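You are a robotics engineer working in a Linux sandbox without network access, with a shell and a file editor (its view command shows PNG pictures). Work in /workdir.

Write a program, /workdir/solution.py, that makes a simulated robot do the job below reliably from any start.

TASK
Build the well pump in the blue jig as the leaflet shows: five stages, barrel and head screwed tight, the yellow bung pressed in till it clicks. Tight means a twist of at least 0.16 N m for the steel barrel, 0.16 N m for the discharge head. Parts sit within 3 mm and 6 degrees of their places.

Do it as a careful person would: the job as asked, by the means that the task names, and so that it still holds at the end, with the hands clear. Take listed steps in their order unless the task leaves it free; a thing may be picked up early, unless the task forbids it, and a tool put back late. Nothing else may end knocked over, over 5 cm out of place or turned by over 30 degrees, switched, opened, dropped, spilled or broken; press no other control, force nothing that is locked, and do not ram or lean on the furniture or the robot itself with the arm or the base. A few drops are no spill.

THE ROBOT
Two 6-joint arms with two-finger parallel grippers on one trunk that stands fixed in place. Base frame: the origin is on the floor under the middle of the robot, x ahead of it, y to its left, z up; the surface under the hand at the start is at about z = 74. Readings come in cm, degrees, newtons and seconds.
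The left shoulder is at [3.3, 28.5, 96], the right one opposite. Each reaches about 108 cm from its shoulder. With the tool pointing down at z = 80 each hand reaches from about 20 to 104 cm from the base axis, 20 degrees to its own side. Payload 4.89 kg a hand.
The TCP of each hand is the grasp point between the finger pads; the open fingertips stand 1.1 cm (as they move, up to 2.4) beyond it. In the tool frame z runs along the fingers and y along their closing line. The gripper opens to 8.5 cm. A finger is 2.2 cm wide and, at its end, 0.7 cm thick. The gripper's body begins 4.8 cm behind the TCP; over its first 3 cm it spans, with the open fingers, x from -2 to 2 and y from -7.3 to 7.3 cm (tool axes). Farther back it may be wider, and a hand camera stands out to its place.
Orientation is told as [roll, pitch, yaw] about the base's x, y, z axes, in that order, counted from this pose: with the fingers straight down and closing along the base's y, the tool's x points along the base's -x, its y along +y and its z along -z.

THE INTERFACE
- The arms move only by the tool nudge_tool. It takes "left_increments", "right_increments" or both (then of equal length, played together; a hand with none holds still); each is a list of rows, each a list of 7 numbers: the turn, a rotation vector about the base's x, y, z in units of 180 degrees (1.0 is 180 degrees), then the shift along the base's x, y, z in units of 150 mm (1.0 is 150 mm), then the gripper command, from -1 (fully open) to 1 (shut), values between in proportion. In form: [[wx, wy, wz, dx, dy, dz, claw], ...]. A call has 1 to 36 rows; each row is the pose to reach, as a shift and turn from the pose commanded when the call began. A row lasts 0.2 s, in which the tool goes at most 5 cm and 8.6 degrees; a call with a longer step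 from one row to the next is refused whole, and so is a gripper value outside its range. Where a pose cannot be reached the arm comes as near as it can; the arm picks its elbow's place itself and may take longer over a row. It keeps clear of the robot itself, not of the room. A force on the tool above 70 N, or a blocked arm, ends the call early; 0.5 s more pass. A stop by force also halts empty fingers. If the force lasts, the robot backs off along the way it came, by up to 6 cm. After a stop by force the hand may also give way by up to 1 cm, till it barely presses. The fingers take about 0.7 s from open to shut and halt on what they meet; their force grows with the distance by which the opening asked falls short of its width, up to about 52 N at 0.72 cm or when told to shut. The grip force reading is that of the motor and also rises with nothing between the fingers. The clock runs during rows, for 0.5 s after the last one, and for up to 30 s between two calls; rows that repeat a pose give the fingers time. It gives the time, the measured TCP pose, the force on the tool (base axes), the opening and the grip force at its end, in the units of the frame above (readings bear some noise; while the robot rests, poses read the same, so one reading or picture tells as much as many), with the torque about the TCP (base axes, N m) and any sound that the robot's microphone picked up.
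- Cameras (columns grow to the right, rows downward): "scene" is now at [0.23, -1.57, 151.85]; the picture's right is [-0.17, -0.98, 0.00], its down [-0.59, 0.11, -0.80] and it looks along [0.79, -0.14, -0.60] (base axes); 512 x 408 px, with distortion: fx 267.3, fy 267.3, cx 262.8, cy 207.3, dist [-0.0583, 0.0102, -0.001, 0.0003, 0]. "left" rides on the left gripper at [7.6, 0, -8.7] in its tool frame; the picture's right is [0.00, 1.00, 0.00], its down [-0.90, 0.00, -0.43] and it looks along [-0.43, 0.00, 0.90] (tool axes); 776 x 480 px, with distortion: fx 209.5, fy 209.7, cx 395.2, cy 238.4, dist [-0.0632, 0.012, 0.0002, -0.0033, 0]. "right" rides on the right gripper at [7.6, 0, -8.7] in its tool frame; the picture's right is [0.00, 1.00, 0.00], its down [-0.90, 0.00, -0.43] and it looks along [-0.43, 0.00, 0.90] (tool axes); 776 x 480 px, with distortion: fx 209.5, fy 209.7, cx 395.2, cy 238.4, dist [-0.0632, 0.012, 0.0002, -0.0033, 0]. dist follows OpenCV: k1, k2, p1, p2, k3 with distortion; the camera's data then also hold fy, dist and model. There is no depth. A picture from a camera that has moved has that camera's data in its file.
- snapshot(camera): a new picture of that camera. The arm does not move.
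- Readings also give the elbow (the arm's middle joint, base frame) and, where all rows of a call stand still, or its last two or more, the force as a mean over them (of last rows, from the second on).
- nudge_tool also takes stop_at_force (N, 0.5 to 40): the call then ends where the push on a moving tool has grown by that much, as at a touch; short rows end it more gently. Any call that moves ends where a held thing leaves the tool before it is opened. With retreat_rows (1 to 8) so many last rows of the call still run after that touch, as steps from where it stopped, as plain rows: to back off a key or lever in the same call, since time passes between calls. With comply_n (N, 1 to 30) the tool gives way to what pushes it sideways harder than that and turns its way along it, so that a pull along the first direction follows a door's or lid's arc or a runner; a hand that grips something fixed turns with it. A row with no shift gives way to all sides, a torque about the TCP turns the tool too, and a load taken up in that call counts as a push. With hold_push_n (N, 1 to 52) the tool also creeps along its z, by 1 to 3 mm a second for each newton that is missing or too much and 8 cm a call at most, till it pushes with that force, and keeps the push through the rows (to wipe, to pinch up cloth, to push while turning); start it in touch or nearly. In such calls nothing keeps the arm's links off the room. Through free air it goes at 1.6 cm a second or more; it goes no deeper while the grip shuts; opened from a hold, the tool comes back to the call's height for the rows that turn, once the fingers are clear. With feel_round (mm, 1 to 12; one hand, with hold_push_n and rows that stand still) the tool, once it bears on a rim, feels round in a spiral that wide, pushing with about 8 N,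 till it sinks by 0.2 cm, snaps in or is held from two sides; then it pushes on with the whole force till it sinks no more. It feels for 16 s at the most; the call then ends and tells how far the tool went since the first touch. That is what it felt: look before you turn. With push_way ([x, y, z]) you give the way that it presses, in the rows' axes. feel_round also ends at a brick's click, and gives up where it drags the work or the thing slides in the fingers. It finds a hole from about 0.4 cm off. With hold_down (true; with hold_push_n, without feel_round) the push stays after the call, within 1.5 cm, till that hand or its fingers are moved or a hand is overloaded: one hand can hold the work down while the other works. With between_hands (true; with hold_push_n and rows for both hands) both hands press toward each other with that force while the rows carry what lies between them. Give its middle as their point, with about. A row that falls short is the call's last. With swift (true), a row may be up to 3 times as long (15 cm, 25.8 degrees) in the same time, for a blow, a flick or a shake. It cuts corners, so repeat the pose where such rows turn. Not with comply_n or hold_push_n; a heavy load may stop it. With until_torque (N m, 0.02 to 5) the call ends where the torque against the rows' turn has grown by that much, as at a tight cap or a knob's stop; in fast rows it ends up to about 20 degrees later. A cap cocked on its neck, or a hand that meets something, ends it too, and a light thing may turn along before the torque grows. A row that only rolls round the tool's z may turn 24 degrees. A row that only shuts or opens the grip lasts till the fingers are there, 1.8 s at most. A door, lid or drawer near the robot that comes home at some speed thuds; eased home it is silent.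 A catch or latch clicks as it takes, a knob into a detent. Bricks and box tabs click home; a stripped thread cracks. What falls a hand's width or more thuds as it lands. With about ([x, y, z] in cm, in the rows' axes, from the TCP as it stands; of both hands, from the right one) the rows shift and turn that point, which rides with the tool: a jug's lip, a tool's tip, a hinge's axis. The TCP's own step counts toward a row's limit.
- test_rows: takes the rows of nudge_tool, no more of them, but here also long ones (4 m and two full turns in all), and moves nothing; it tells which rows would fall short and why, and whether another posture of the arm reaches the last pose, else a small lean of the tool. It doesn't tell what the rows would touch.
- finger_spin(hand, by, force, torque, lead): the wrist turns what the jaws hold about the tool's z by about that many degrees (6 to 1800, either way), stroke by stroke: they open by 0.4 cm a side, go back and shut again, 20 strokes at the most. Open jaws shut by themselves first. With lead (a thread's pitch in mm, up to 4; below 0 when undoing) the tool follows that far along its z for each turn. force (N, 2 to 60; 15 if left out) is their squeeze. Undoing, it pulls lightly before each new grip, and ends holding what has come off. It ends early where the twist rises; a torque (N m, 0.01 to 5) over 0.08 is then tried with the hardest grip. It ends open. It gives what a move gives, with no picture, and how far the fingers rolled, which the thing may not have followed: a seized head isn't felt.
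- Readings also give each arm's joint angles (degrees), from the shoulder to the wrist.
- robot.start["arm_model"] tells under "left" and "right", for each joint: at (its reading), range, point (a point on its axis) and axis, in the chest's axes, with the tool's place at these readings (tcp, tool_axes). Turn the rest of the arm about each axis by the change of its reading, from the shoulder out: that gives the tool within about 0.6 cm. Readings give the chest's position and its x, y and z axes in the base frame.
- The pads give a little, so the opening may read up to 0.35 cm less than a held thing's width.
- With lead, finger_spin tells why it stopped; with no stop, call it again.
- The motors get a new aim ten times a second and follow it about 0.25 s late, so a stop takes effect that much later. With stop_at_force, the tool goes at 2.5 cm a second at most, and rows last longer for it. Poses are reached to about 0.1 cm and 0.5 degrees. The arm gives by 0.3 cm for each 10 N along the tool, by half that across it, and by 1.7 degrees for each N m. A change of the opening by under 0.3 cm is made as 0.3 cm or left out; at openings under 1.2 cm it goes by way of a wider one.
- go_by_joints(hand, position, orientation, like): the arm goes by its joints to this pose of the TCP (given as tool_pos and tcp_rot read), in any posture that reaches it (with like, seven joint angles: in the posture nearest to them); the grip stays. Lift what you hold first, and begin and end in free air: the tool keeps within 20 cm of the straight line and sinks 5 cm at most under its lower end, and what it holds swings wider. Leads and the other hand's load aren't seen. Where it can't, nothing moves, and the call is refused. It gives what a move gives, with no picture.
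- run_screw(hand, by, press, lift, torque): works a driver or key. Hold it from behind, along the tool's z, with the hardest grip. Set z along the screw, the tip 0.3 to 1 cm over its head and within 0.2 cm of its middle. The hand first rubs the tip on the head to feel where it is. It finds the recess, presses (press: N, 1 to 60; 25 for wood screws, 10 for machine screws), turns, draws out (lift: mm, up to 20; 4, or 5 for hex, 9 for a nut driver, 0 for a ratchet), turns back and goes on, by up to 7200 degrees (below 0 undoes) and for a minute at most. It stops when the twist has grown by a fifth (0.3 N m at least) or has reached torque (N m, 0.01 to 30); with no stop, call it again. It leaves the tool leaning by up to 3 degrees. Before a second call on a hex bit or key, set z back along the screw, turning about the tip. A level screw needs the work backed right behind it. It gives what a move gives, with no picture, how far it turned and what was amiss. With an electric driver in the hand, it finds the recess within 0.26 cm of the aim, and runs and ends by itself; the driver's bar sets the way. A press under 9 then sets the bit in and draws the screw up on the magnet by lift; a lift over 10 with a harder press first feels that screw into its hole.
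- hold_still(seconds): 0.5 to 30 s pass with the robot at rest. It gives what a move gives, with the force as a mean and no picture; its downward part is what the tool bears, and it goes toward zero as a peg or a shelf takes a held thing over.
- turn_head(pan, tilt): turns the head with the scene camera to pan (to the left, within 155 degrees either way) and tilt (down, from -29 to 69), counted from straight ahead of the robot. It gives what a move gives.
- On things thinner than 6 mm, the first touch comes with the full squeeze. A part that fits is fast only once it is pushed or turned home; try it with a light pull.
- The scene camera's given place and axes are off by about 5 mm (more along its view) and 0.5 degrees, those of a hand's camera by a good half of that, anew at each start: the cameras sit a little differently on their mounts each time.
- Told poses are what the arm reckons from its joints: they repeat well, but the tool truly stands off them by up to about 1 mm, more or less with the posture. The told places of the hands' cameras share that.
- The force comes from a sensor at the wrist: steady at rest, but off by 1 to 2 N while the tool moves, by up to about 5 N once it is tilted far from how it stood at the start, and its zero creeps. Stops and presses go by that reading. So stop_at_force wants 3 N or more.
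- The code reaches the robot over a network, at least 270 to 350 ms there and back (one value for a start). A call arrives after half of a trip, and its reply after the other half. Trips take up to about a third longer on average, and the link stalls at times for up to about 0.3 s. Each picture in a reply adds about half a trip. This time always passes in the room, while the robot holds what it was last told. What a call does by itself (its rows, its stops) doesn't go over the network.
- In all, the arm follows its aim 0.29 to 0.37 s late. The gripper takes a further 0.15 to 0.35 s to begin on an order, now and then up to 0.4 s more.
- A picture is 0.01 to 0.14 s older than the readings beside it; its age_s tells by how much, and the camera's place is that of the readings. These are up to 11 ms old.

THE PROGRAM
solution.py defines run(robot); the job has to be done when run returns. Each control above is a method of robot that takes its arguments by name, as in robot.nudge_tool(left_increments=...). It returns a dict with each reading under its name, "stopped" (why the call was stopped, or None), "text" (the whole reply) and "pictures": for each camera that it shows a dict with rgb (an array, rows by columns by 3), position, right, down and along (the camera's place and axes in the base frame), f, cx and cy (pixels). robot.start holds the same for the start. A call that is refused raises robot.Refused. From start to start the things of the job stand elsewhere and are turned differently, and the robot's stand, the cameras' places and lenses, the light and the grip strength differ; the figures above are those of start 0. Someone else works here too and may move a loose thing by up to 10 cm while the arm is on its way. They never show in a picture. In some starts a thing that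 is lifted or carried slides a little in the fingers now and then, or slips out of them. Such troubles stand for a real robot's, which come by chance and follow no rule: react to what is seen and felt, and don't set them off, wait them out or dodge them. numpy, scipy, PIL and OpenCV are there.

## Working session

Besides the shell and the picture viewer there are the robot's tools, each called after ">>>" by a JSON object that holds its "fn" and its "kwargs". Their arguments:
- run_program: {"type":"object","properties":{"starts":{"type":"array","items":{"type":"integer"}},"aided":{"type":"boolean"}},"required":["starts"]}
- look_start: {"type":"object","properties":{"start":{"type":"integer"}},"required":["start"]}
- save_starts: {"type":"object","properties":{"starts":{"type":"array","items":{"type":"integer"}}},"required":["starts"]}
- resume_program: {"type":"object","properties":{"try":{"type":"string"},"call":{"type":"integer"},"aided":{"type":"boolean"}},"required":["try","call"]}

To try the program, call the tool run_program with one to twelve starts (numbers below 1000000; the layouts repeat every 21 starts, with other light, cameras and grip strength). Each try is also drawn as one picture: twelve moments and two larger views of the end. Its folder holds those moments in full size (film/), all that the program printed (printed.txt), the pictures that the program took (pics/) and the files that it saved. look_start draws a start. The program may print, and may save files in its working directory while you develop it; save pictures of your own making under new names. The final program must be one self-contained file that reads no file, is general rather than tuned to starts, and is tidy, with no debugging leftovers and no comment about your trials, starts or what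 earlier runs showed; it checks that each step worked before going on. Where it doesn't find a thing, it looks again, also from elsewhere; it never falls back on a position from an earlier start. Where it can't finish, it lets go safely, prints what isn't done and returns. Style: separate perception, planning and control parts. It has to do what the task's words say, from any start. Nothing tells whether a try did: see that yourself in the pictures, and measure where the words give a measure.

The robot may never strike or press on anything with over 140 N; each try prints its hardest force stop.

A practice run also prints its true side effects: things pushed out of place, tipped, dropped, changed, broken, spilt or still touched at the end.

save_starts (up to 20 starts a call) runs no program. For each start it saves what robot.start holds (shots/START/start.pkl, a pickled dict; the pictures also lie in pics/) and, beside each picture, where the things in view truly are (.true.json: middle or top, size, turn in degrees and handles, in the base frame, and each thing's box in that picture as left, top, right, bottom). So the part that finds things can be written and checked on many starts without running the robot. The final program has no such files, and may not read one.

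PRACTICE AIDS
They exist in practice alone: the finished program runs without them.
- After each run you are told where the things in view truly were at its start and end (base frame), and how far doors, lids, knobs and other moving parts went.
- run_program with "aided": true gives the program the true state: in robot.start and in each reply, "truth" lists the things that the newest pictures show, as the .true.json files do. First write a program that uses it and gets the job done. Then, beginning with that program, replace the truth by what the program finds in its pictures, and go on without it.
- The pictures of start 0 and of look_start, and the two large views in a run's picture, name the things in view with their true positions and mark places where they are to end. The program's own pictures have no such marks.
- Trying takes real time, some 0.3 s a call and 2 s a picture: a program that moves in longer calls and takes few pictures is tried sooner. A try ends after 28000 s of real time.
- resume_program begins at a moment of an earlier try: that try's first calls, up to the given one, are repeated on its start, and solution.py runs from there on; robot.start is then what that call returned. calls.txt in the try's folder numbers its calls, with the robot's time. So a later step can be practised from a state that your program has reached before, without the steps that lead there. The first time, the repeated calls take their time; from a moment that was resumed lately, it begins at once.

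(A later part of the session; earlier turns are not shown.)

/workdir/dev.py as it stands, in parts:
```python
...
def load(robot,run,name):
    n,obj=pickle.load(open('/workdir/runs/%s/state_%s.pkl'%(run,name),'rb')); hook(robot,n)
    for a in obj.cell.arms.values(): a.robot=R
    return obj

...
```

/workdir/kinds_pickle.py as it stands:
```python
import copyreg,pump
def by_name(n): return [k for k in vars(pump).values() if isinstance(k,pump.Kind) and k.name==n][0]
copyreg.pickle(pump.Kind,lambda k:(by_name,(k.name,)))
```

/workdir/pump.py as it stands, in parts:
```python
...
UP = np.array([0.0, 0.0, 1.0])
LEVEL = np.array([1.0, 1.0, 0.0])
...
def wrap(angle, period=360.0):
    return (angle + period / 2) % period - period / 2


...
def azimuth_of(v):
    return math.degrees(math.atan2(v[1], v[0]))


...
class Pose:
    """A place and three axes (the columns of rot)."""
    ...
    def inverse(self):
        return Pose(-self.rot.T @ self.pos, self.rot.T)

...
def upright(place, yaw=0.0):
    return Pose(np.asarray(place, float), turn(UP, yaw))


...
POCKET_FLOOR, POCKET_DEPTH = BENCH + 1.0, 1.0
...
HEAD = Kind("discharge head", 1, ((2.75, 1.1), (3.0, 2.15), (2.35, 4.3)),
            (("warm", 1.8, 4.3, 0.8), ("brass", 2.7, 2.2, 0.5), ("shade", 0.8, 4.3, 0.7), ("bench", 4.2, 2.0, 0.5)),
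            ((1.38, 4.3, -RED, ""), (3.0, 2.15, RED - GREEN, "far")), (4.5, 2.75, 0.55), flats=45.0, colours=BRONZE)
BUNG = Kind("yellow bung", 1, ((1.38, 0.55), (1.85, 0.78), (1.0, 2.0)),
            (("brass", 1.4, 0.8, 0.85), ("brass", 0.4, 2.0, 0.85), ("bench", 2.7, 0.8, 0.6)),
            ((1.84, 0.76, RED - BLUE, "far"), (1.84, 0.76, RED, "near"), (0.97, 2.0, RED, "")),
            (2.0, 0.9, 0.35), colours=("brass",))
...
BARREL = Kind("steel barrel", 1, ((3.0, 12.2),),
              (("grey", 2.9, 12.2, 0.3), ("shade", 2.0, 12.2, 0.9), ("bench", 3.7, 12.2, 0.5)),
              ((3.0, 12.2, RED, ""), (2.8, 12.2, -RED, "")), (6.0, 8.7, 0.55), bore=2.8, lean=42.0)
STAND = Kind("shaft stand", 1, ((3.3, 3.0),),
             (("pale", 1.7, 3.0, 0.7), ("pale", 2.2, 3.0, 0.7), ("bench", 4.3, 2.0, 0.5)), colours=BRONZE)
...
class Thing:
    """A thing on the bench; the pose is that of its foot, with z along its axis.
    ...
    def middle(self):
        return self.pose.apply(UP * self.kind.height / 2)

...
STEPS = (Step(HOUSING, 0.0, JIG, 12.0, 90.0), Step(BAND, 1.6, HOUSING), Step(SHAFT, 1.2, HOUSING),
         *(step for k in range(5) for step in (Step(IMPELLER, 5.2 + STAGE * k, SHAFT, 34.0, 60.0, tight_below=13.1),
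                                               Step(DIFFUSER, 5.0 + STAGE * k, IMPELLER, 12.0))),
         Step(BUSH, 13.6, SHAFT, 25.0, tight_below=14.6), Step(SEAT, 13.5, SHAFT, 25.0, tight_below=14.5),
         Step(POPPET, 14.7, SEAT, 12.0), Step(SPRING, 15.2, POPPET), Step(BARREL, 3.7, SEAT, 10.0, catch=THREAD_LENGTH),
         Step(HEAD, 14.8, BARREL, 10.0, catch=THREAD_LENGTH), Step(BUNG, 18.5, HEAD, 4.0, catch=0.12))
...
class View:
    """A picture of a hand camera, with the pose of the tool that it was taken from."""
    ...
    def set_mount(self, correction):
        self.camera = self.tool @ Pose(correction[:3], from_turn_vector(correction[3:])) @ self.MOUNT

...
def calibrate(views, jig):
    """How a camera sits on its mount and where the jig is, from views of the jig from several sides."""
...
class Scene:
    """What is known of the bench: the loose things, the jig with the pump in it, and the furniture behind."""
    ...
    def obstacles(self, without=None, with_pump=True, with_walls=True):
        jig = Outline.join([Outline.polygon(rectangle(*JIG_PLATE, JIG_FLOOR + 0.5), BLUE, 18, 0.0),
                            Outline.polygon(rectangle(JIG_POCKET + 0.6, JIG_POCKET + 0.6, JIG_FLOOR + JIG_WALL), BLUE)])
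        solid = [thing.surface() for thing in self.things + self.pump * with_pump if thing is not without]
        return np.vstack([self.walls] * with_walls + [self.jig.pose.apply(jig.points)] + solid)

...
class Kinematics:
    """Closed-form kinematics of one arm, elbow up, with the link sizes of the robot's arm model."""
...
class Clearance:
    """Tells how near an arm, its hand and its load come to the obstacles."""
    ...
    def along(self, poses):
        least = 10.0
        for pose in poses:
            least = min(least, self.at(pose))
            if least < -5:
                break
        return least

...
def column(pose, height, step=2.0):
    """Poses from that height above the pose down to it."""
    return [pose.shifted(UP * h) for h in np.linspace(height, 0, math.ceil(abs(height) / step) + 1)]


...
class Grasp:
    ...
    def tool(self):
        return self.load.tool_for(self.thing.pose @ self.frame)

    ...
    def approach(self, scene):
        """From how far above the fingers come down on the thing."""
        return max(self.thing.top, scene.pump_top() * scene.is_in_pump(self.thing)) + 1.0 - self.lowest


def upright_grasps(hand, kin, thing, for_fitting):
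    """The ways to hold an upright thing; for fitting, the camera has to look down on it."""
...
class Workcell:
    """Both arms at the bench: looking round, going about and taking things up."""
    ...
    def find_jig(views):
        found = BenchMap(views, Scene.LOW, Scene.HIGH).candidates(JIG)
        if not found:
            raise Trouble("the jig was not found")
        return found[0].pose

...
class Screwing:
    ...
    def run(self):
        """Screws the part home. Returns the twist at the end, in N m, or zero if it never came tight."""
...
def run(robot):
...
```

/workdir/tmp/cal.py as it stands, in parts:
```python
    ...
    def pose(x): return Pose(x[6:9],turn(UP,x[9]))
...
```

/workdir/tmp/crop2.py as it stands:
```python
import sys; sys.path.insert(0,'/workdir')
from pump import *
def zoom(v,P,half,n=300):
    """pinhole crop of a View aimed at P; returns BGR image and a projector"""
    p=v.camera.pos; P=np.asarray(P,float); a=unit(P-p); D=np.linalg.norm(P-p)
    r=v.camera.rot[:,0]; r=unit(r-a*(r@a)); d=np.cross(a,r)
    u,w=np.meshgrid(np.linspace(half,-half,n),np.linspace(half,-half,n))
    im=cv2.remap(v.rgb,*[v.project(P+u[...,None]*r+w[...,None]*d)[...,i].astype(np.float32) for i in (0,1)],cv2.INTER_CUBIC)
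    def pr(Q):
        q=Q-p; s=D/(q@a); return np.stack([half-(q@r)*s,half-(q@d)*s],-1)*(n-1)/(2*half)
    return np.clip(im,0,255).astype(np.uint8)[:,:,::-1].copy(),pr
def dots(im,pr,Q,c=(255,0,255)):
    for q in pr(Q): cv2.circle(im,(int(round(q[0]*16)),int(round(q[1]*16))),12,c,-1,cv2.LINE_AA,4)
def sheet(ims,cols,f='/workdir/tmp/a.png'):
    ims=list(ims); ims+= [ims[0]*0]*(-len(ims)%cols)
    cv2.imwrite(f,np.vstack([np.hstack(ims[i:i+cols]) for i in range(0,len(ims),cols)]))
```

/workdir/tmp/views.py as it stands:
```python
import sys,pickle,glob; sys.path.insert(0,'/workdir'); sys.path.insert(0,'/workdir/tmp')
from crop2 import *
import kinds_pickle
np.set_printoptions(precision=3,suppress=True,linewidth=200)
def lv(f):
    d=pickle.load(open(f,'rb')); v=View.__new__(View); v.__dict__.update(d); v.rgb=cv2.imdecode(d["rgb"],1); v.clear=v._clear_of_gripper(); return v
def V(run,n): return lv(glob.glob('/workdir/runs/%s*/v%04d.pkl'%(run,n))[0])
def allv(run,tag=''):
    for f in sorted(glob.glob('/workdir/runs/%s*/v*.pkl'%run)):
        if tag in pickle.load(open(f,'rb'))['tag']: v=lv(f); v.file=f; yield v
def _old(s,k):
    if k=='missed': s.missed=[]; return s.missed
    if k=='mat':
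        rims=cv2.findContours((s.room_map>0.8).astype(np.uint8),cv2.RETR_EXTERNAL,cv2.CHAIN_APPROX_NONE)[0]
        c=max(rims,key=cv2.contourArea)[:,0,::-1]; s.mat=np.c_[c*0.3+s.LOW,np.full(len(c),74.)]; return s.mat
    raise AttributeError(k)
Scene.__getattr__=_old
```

```bash
cd /workdir; cat > tmp/pics.py <<'E'
import sys,json,os; sys.path.insert(0,'/workdir/tmp')
from views import *
def piclist(run): return sorted((f for f in glob.glob('/workdir/runs/%s/pics/*.png'%run) if not os.path.basename(f).startswith('000')),key=lambda f:int(os.path.basename(f).split('_')[0]))
def pv(f,gap=8.5,mount=np.zeros(6)):
    d=json.load(open(f[:-4]+'.json')); d['rgb']=cv2.imread(f)[:,:,::-1]
    u,_,w=np.linalg.svd(np.column_stack([d['right'],d['down'],d['along']]))
    v=View(d,Pose(np.array(d['position']),u@w)@View.MOUNT.inverse(),gap,mount); v.hand='left' if 'left' in f else 'right'; v.n=int(os.path.basename(f).split('_')[0]); return v
def rebuild(run):
    c='/workdir/tmp/scene_%s.pkl'%run
    if os.path.exists(c): return pickle.load(open(c,'rb'))
    fs=piclist(run); views=[]; mounts={}; jigs={}
    for k,h in enumerate(('left','right')):
        vs=[pv(f) for f in fs[13*k:13*k+13]]; views+=vs[:6]
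        mounts[h],jigs[h]=calibrate(vs[6:],Workcell.find_jig(views))
        for v in vs[:6]: v.set_mount(mounts[h])
    start=pickle.load(open('/workdir/shots/%s/start.pkl'%run.split('start')[1],'rb'))
    r=(Scene(views,jigs['left']),mounts,{h:Kinematics(start,h) for h in mounts}); pickle.dump(r,open(c,'wb')); return r
E
cat > tmp/t71.py <<'E'
from pics import *
s,mounts,kins=rebuild('026_start18')
print([(t.kind.name,t.middle.round(1)) for t in s.things if t.kind in (HEAD,BUNG,STAND,BARREL)])
w=s.walls[s.walls[:,2]<74.1][::2]; print([tuple(p[:2].round(0)) for p in w if -20<p[1]<30][::3])
head=[t for t in s.things if t.kind is HEAD][0]
s.things=[t for t in s.things if t.kind in (HEAD,BUNG,STAND)]
s.pump=[Thing(st.kind,upright(s.jig.pose.pos*LEVEL+UP*(POCKET_FLOOR+st.seat))) for st in STEPS[:18]]
for yaw in range(0,45,5):
    head.pose=upright(head.pose.pos,yaw); out=[]
    for hand,kin in kins.items():
        for g in upright_grasps(hand,kin,head,False):
            c=Clearance(kin,s.obstacles(without=head),g.load.opening); r=c.along(column(g.tool,g.approach(s),3.0)[::-1])
            out.append((round(r,1),hand[0],round(g.load.lean),round(azimuth_of(g.tool.axis)),round(g.tool.rot[2,0],1)))
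    print(yaw,sorted(out)[::-1][:4])
E
cd tmp; python3 t71.py | sed 's/np.float64//g'
```

```text
[('yellow bung', array([ 97. , -41.1,  75. ])), ('discharge head', array([95.2,  4.7, 76.2])), ('shaft stand', array([94.3, 30. , 75.5])), ('steel barrel', array([90.3, -8.4, 77. ]))]
[((107.0), (-11.0)), ((107.0), (-7.0)), ((107.0), (-4.0)), ((107.0), (0.0)), ((107.0), (4.0)), ((107.0), (7.0)), ((107.0), (11.0)), ((107.0), (14.0)), ((107.0), (18.0)), ((107.0), (22.0)), ((107.0), (25.0)), ((107.0), (29.0))]
0 [((0.3), 'l', 50, -90, (0.8)), ((0.2), 'l', 42, -90, (0.7)), ((-0.8), 'l', 15, -45, (-0.3)), ((-1.2), 'l', 20, -45, (0.3))]
5 [((-0.1), 'l', 50, -85, (0.8)), ((-0.1), 'l', 42, -85, (0.7)), ((-0.2), 'l', 35, -85, (0.6)), ((-0.2), 'l', 35, -85, (-0.6))]
10 [((-0.4), 'l', 50, -80, (0.8)), ((-0.5), 'l', 42, -80, (0.7)), ((-0.5), 'l', 35, -80, (0.6)), ((-0.5), 'l', 35, -80, (-0.6))]
15 [((-0.6), 'l', 42, -75, (0.7)), ((-0.8), 'l', 50, -75, (0.8)), ((-0.8), 'l', 35, -75, (0.6)), ((-0.8), 'l', 35, -75, (-0.6))]
20 [((-0.9), 'r', 50, 65, (0.8)), ((-0.9), 'l', 50, -70, (0.8)), ((-1.0), 'l', 42, -70, (0.7)), ((-1.1), 'r', 42, 65, (0.7))]
25 [((-0.6), 'r', 42, 70, (0.7)), ((-0.9), 'r', 50, 70, (0.8)), ((-0.9), 'r', 35, 70, (0.6)), ((-0.9), 'r', 35, 70, (-0.6))]
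30 [((-0.5), 'r', 50, 75, (0.8)), ((-0.5), 'r', 42, 75, (0.7)), ((-0.5), 'r', 35, 75, (0.6)), ((-0.5), 'r', 35, 75, (-0.6))]
35 [((-0.1), 'r', 50, 80, (0.8)), ((-0.1), 'r', 42, 80, (0.7)), ((-1.3), 'l', 15, -55, (-0.3)), ((-1.6), 'l', 20, -55, (0.3))]
40 [((0.3), 'r', 50, 85, (0.8)), ((-1.1), 'l', 15, -50, (-0.3)), ((-1.5), 'l', 20, -50, (0.3)), ((-1.7), 'l', 15, -5, (-0.3))]
```

```bash
cd /workdir/tmp; cat > t72.py <<'E'
from pics import *
fs=piclist(sys.argv[1])[int(sys.argv[2]):int(sys.argv[3]) or None]; ims=[]
for f in fs:
    v=pv(f); im=cv2.resize(v.rgb[:,:,::-1],(388,240),interpolation=cv2.INTER_AREA); cv2.putText(im,'%d%s %s az%.0f t%.0f'%(v.n,v.hand[0],v.tool.pos.round(0).astype(int),azimuth_of(v.tool.axis),180-v.tool.tilt),(3,15),0,0.5,(0,0,255),1); ims.append(im)
sheet(ims,4)
E
python3 t72.py 026_start11 -32 -12; tail -75 ../runs/026_start11/calls.txt | head -40 | tr '\n' ';'
```

```text
1050 1849.2 s snapshot;1051 1852.6 s nudge_tool;1052 1854.0 s hold_still;1053 1854.4 s snapshot;1054 1857.9 s nudge_tool;1055 1859.2 s hold_still;1056 1859.6 s snapshot;1057 1862.5 s nudge_tool;1058 1863.8 s hold_still;1059 1864.1 s snapshot;1060 1868.7 s nudge_tool;1061 1873.0 s nudge_tool;1062 1874.4 s hold_still;1063 1874.7 s snapshot;1064 1877.6 s nudge_tool;1065 1878.9 s hold_still;1066 1879.2 s snapshot;1067 1881.2 s nudge_tool;1068 1882.5 s hold_still;1069 1882.8 s snapshot;1070 1885.5 s nudge_tool;1071 1886.9 s hold_still;1072 1887.2 s snapshot;1073 1890.5 s nudge_tool;1074 1891.9 s hold_still;1075 1892.2 s snapshot;1076 1895.8 s nudge_tool;1077 1897.1 s hold_still;1078 1897.5 s snapshot;1079 1900.5 s nudge_tool;1080 1901.8 s hold_still;1081 1902.2 s snapshot;1082 1918.9 s nudge_tool;1083 1923.7 s nudge_tool;1084 1925.0 s hold_still;1085 1925.3 s snapshot;1086 1927.5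 s nudge_tool;1087 1928.8 s hold_still;1088 1929.1 s snapshot;1089 1931.3 s nudge_tool;
```

View /workdir/tmp/a.png

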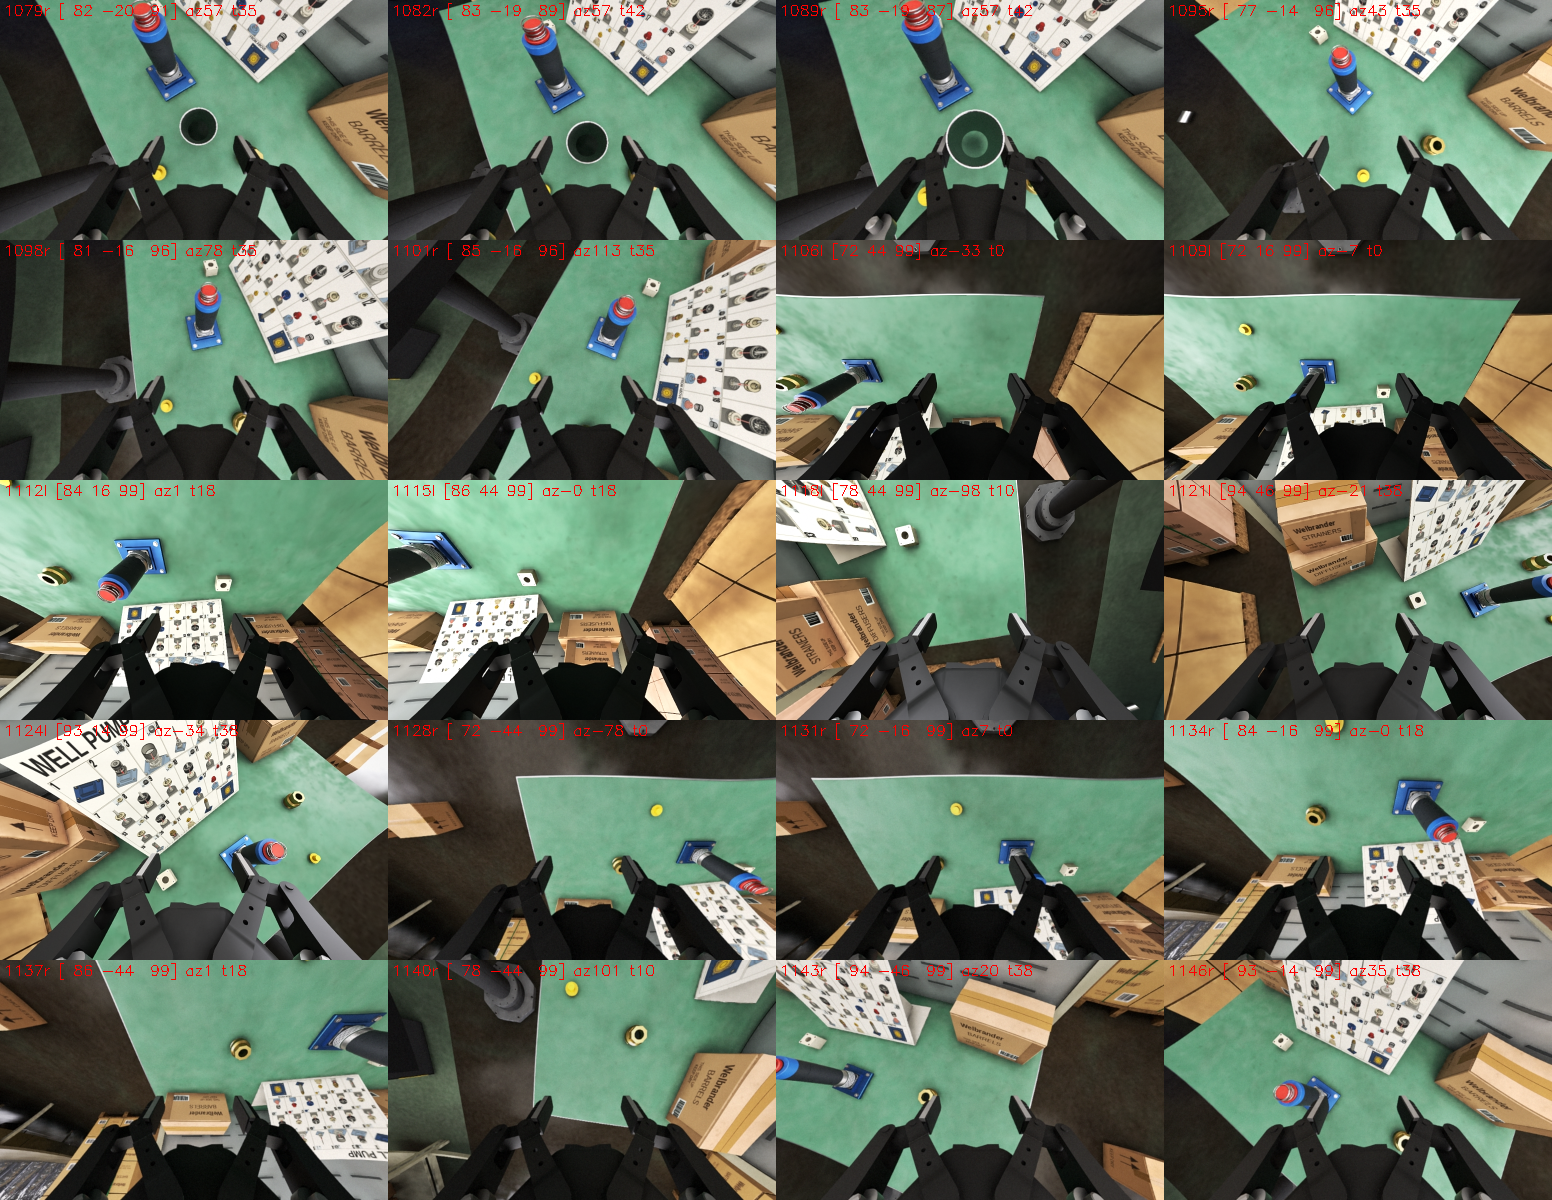

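```bash
cd /workdir/tmp; cat > t73.py <<'E'
from pics import *
fs=piclist(sys.argv[1]); lo,hi=int(sys.argv[2]),int(sys.argv[3]); ims=[]
for f in fs:
    n=int(os.path.basename(f).split('_')[0])
    if lo<=n<=hi:
        v=pv(f); im=cv2.resize(v.rgb[150:380,280:510,::-1],(260,260),interpolation=cv2.INTER_CUBIC); cv2.putText(im,'%d%s %s'%(v.n,v.hand[0],v.tool.pos.round(0).astype(int)),(3,15),0,0.5,(0,0,255),1); ims.append(im)
sheet(ims[:30],6); print(len(ims))
E
python3 t73.py 026_start18 715 845
```

```text
31
```

View /workdir/tmp/a.png

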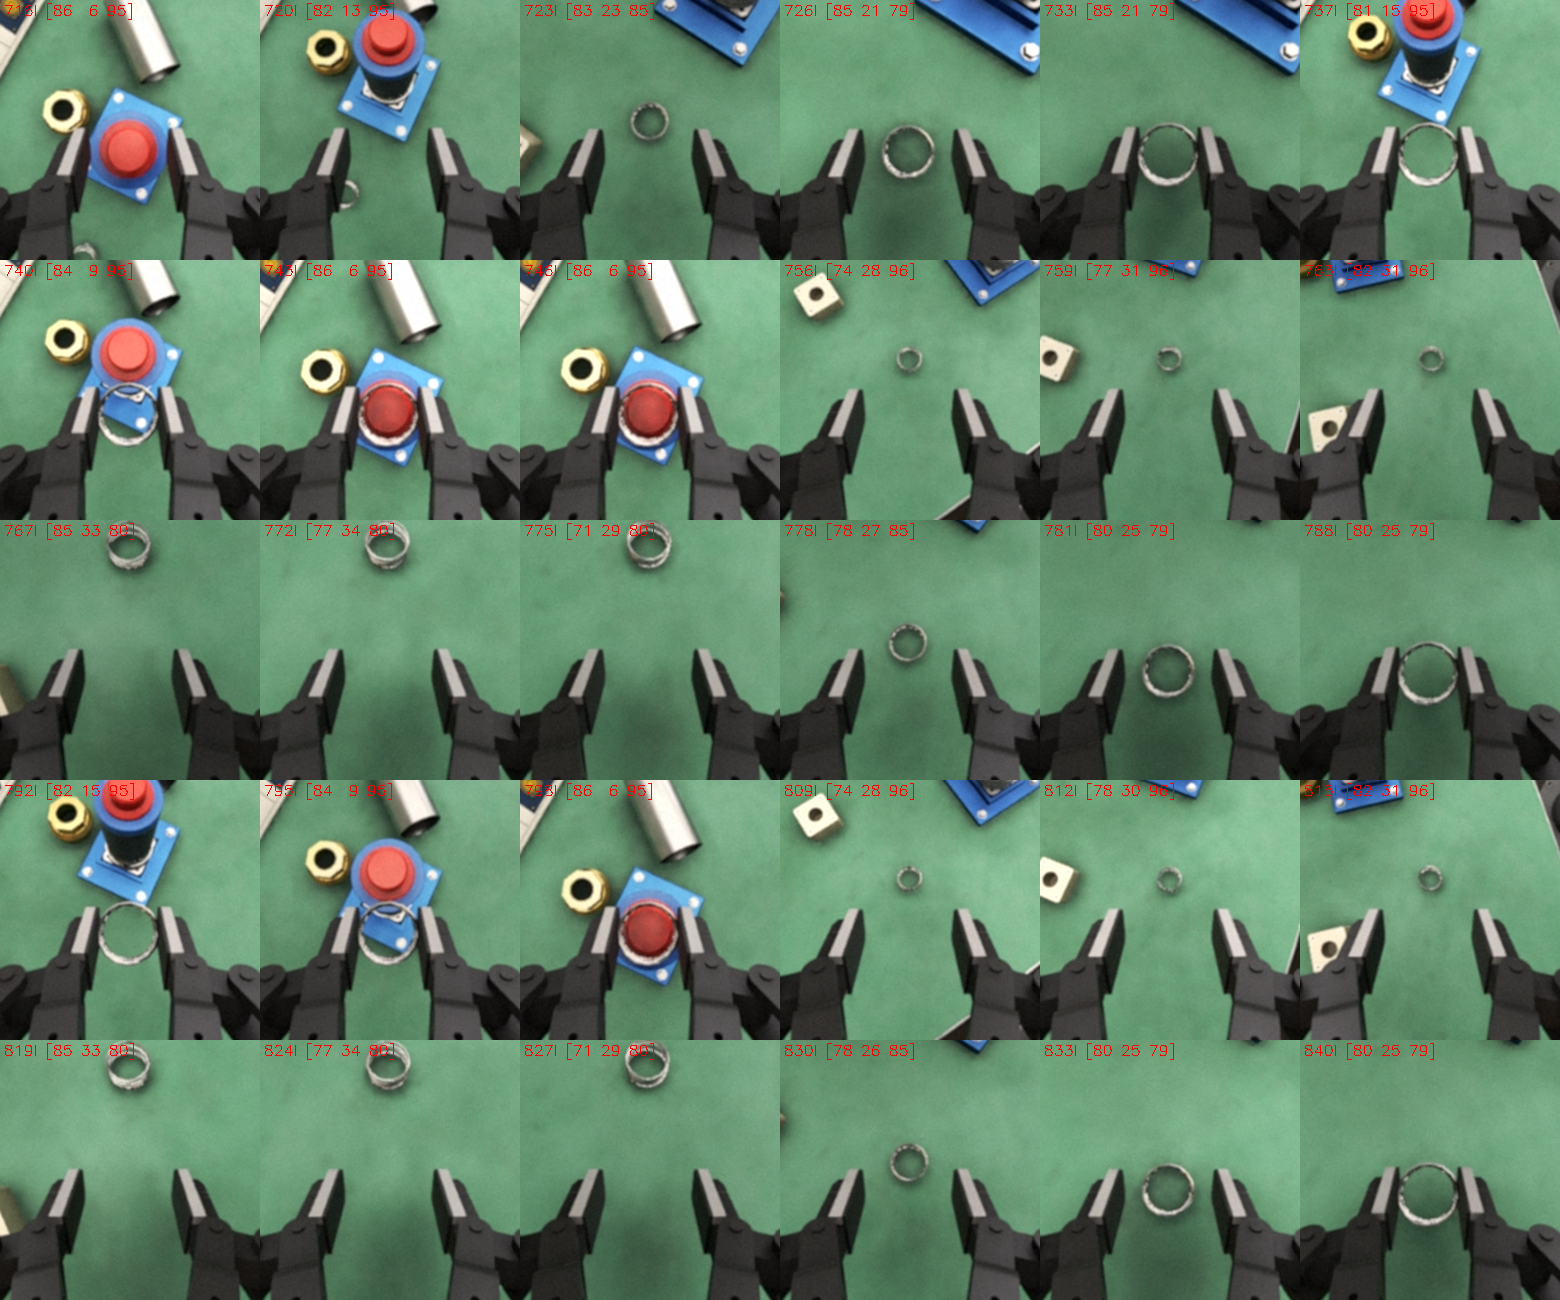

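```bash
cd /workdir/tmp; cat > t74.py <<'E'
from pics import *
ims=[]
for run in sys.argv[1:]:
    vs=[]
    for f in piclist(run)[26:]:
        d=json.load(open(f[:-4]+'.json')); vs.append((f,azimuth_of(np.array(d['right'])),d['position'][2]))
    k=4
    while k<len(vs)-2:
        a,b,c=vs[k:k+3]
        if 20<abs(wrap(a[1]-b[1]))<50 and 20<abs(wrap(b[1]-c[1]))<50 and abs(a[2]-b[2])<1 and abs(b[2]-c[2])<1 and a[2]>100:
            for f,_,_ in vs[k-4:k+2]:
                v=pv(f); im=cv2.resize(v.rgb[130:390,265:525,::-1],(260,260),interpolation=cv2.INTER_CUBIC); cv2.putText(im,'%s:%d%s %s'%(run[-2:],v.n,v.hand[0],v.tool.pos.round(0).astype(int)),(3,15),0,0.5,(0,0,255),1); ims.append(im)
            k+=6
        k+=1
sheet(ims[:42],6); print(len(ims))
E
python3 t74.py 026_start11 026_start12 026_start15
```

```text
66
```

View /workdir/tmp/a.png

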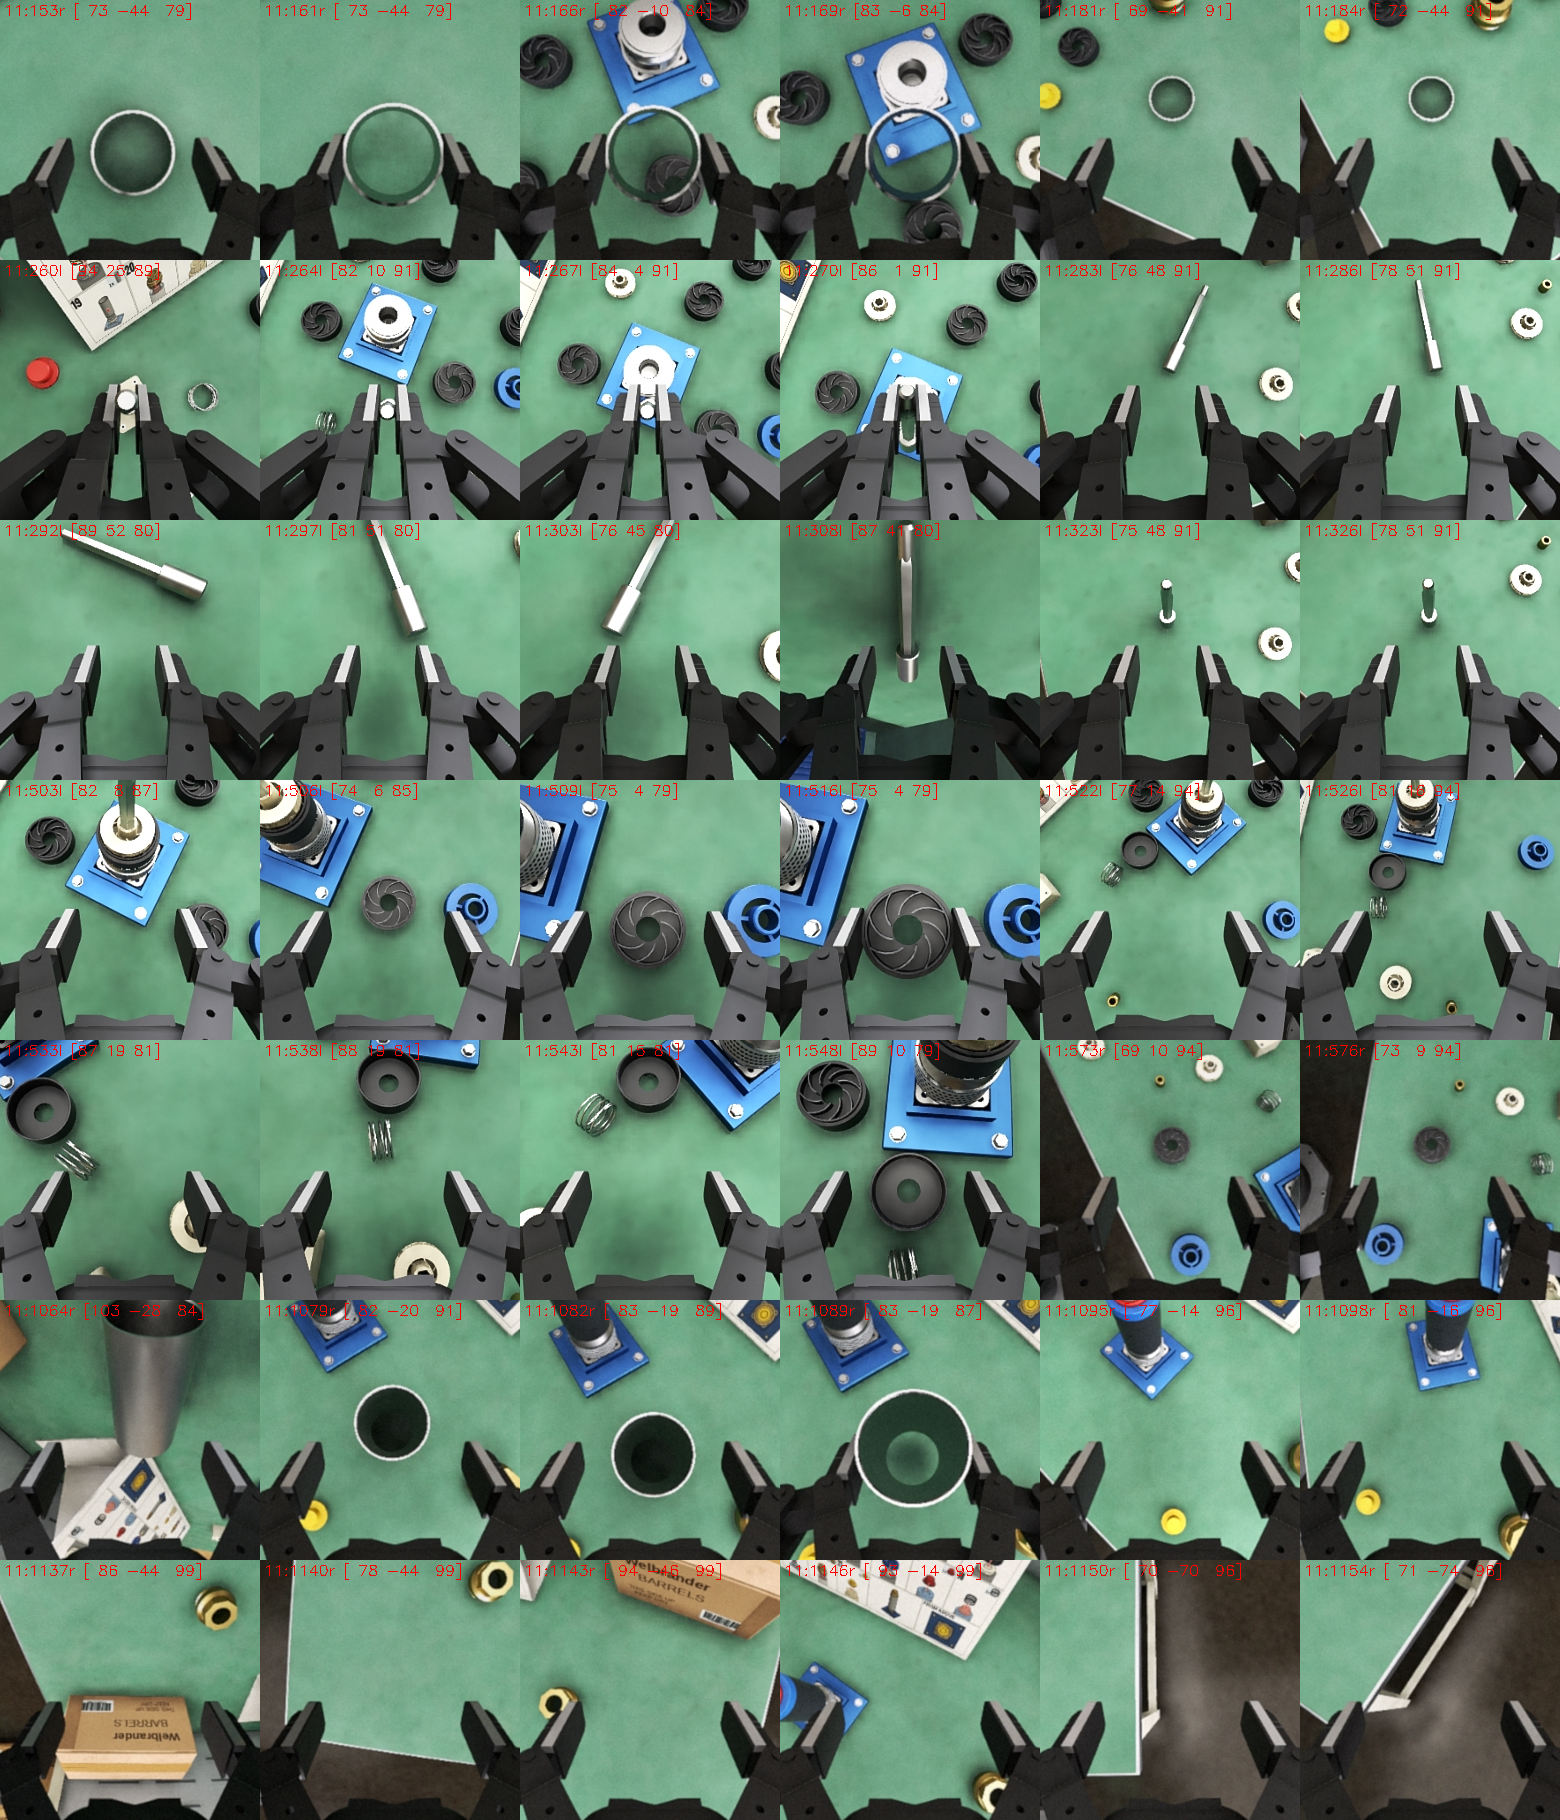

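```bash
cd /workdir/tmp; python3 t74.py 026_start12 026_start15
```

```text
18
```

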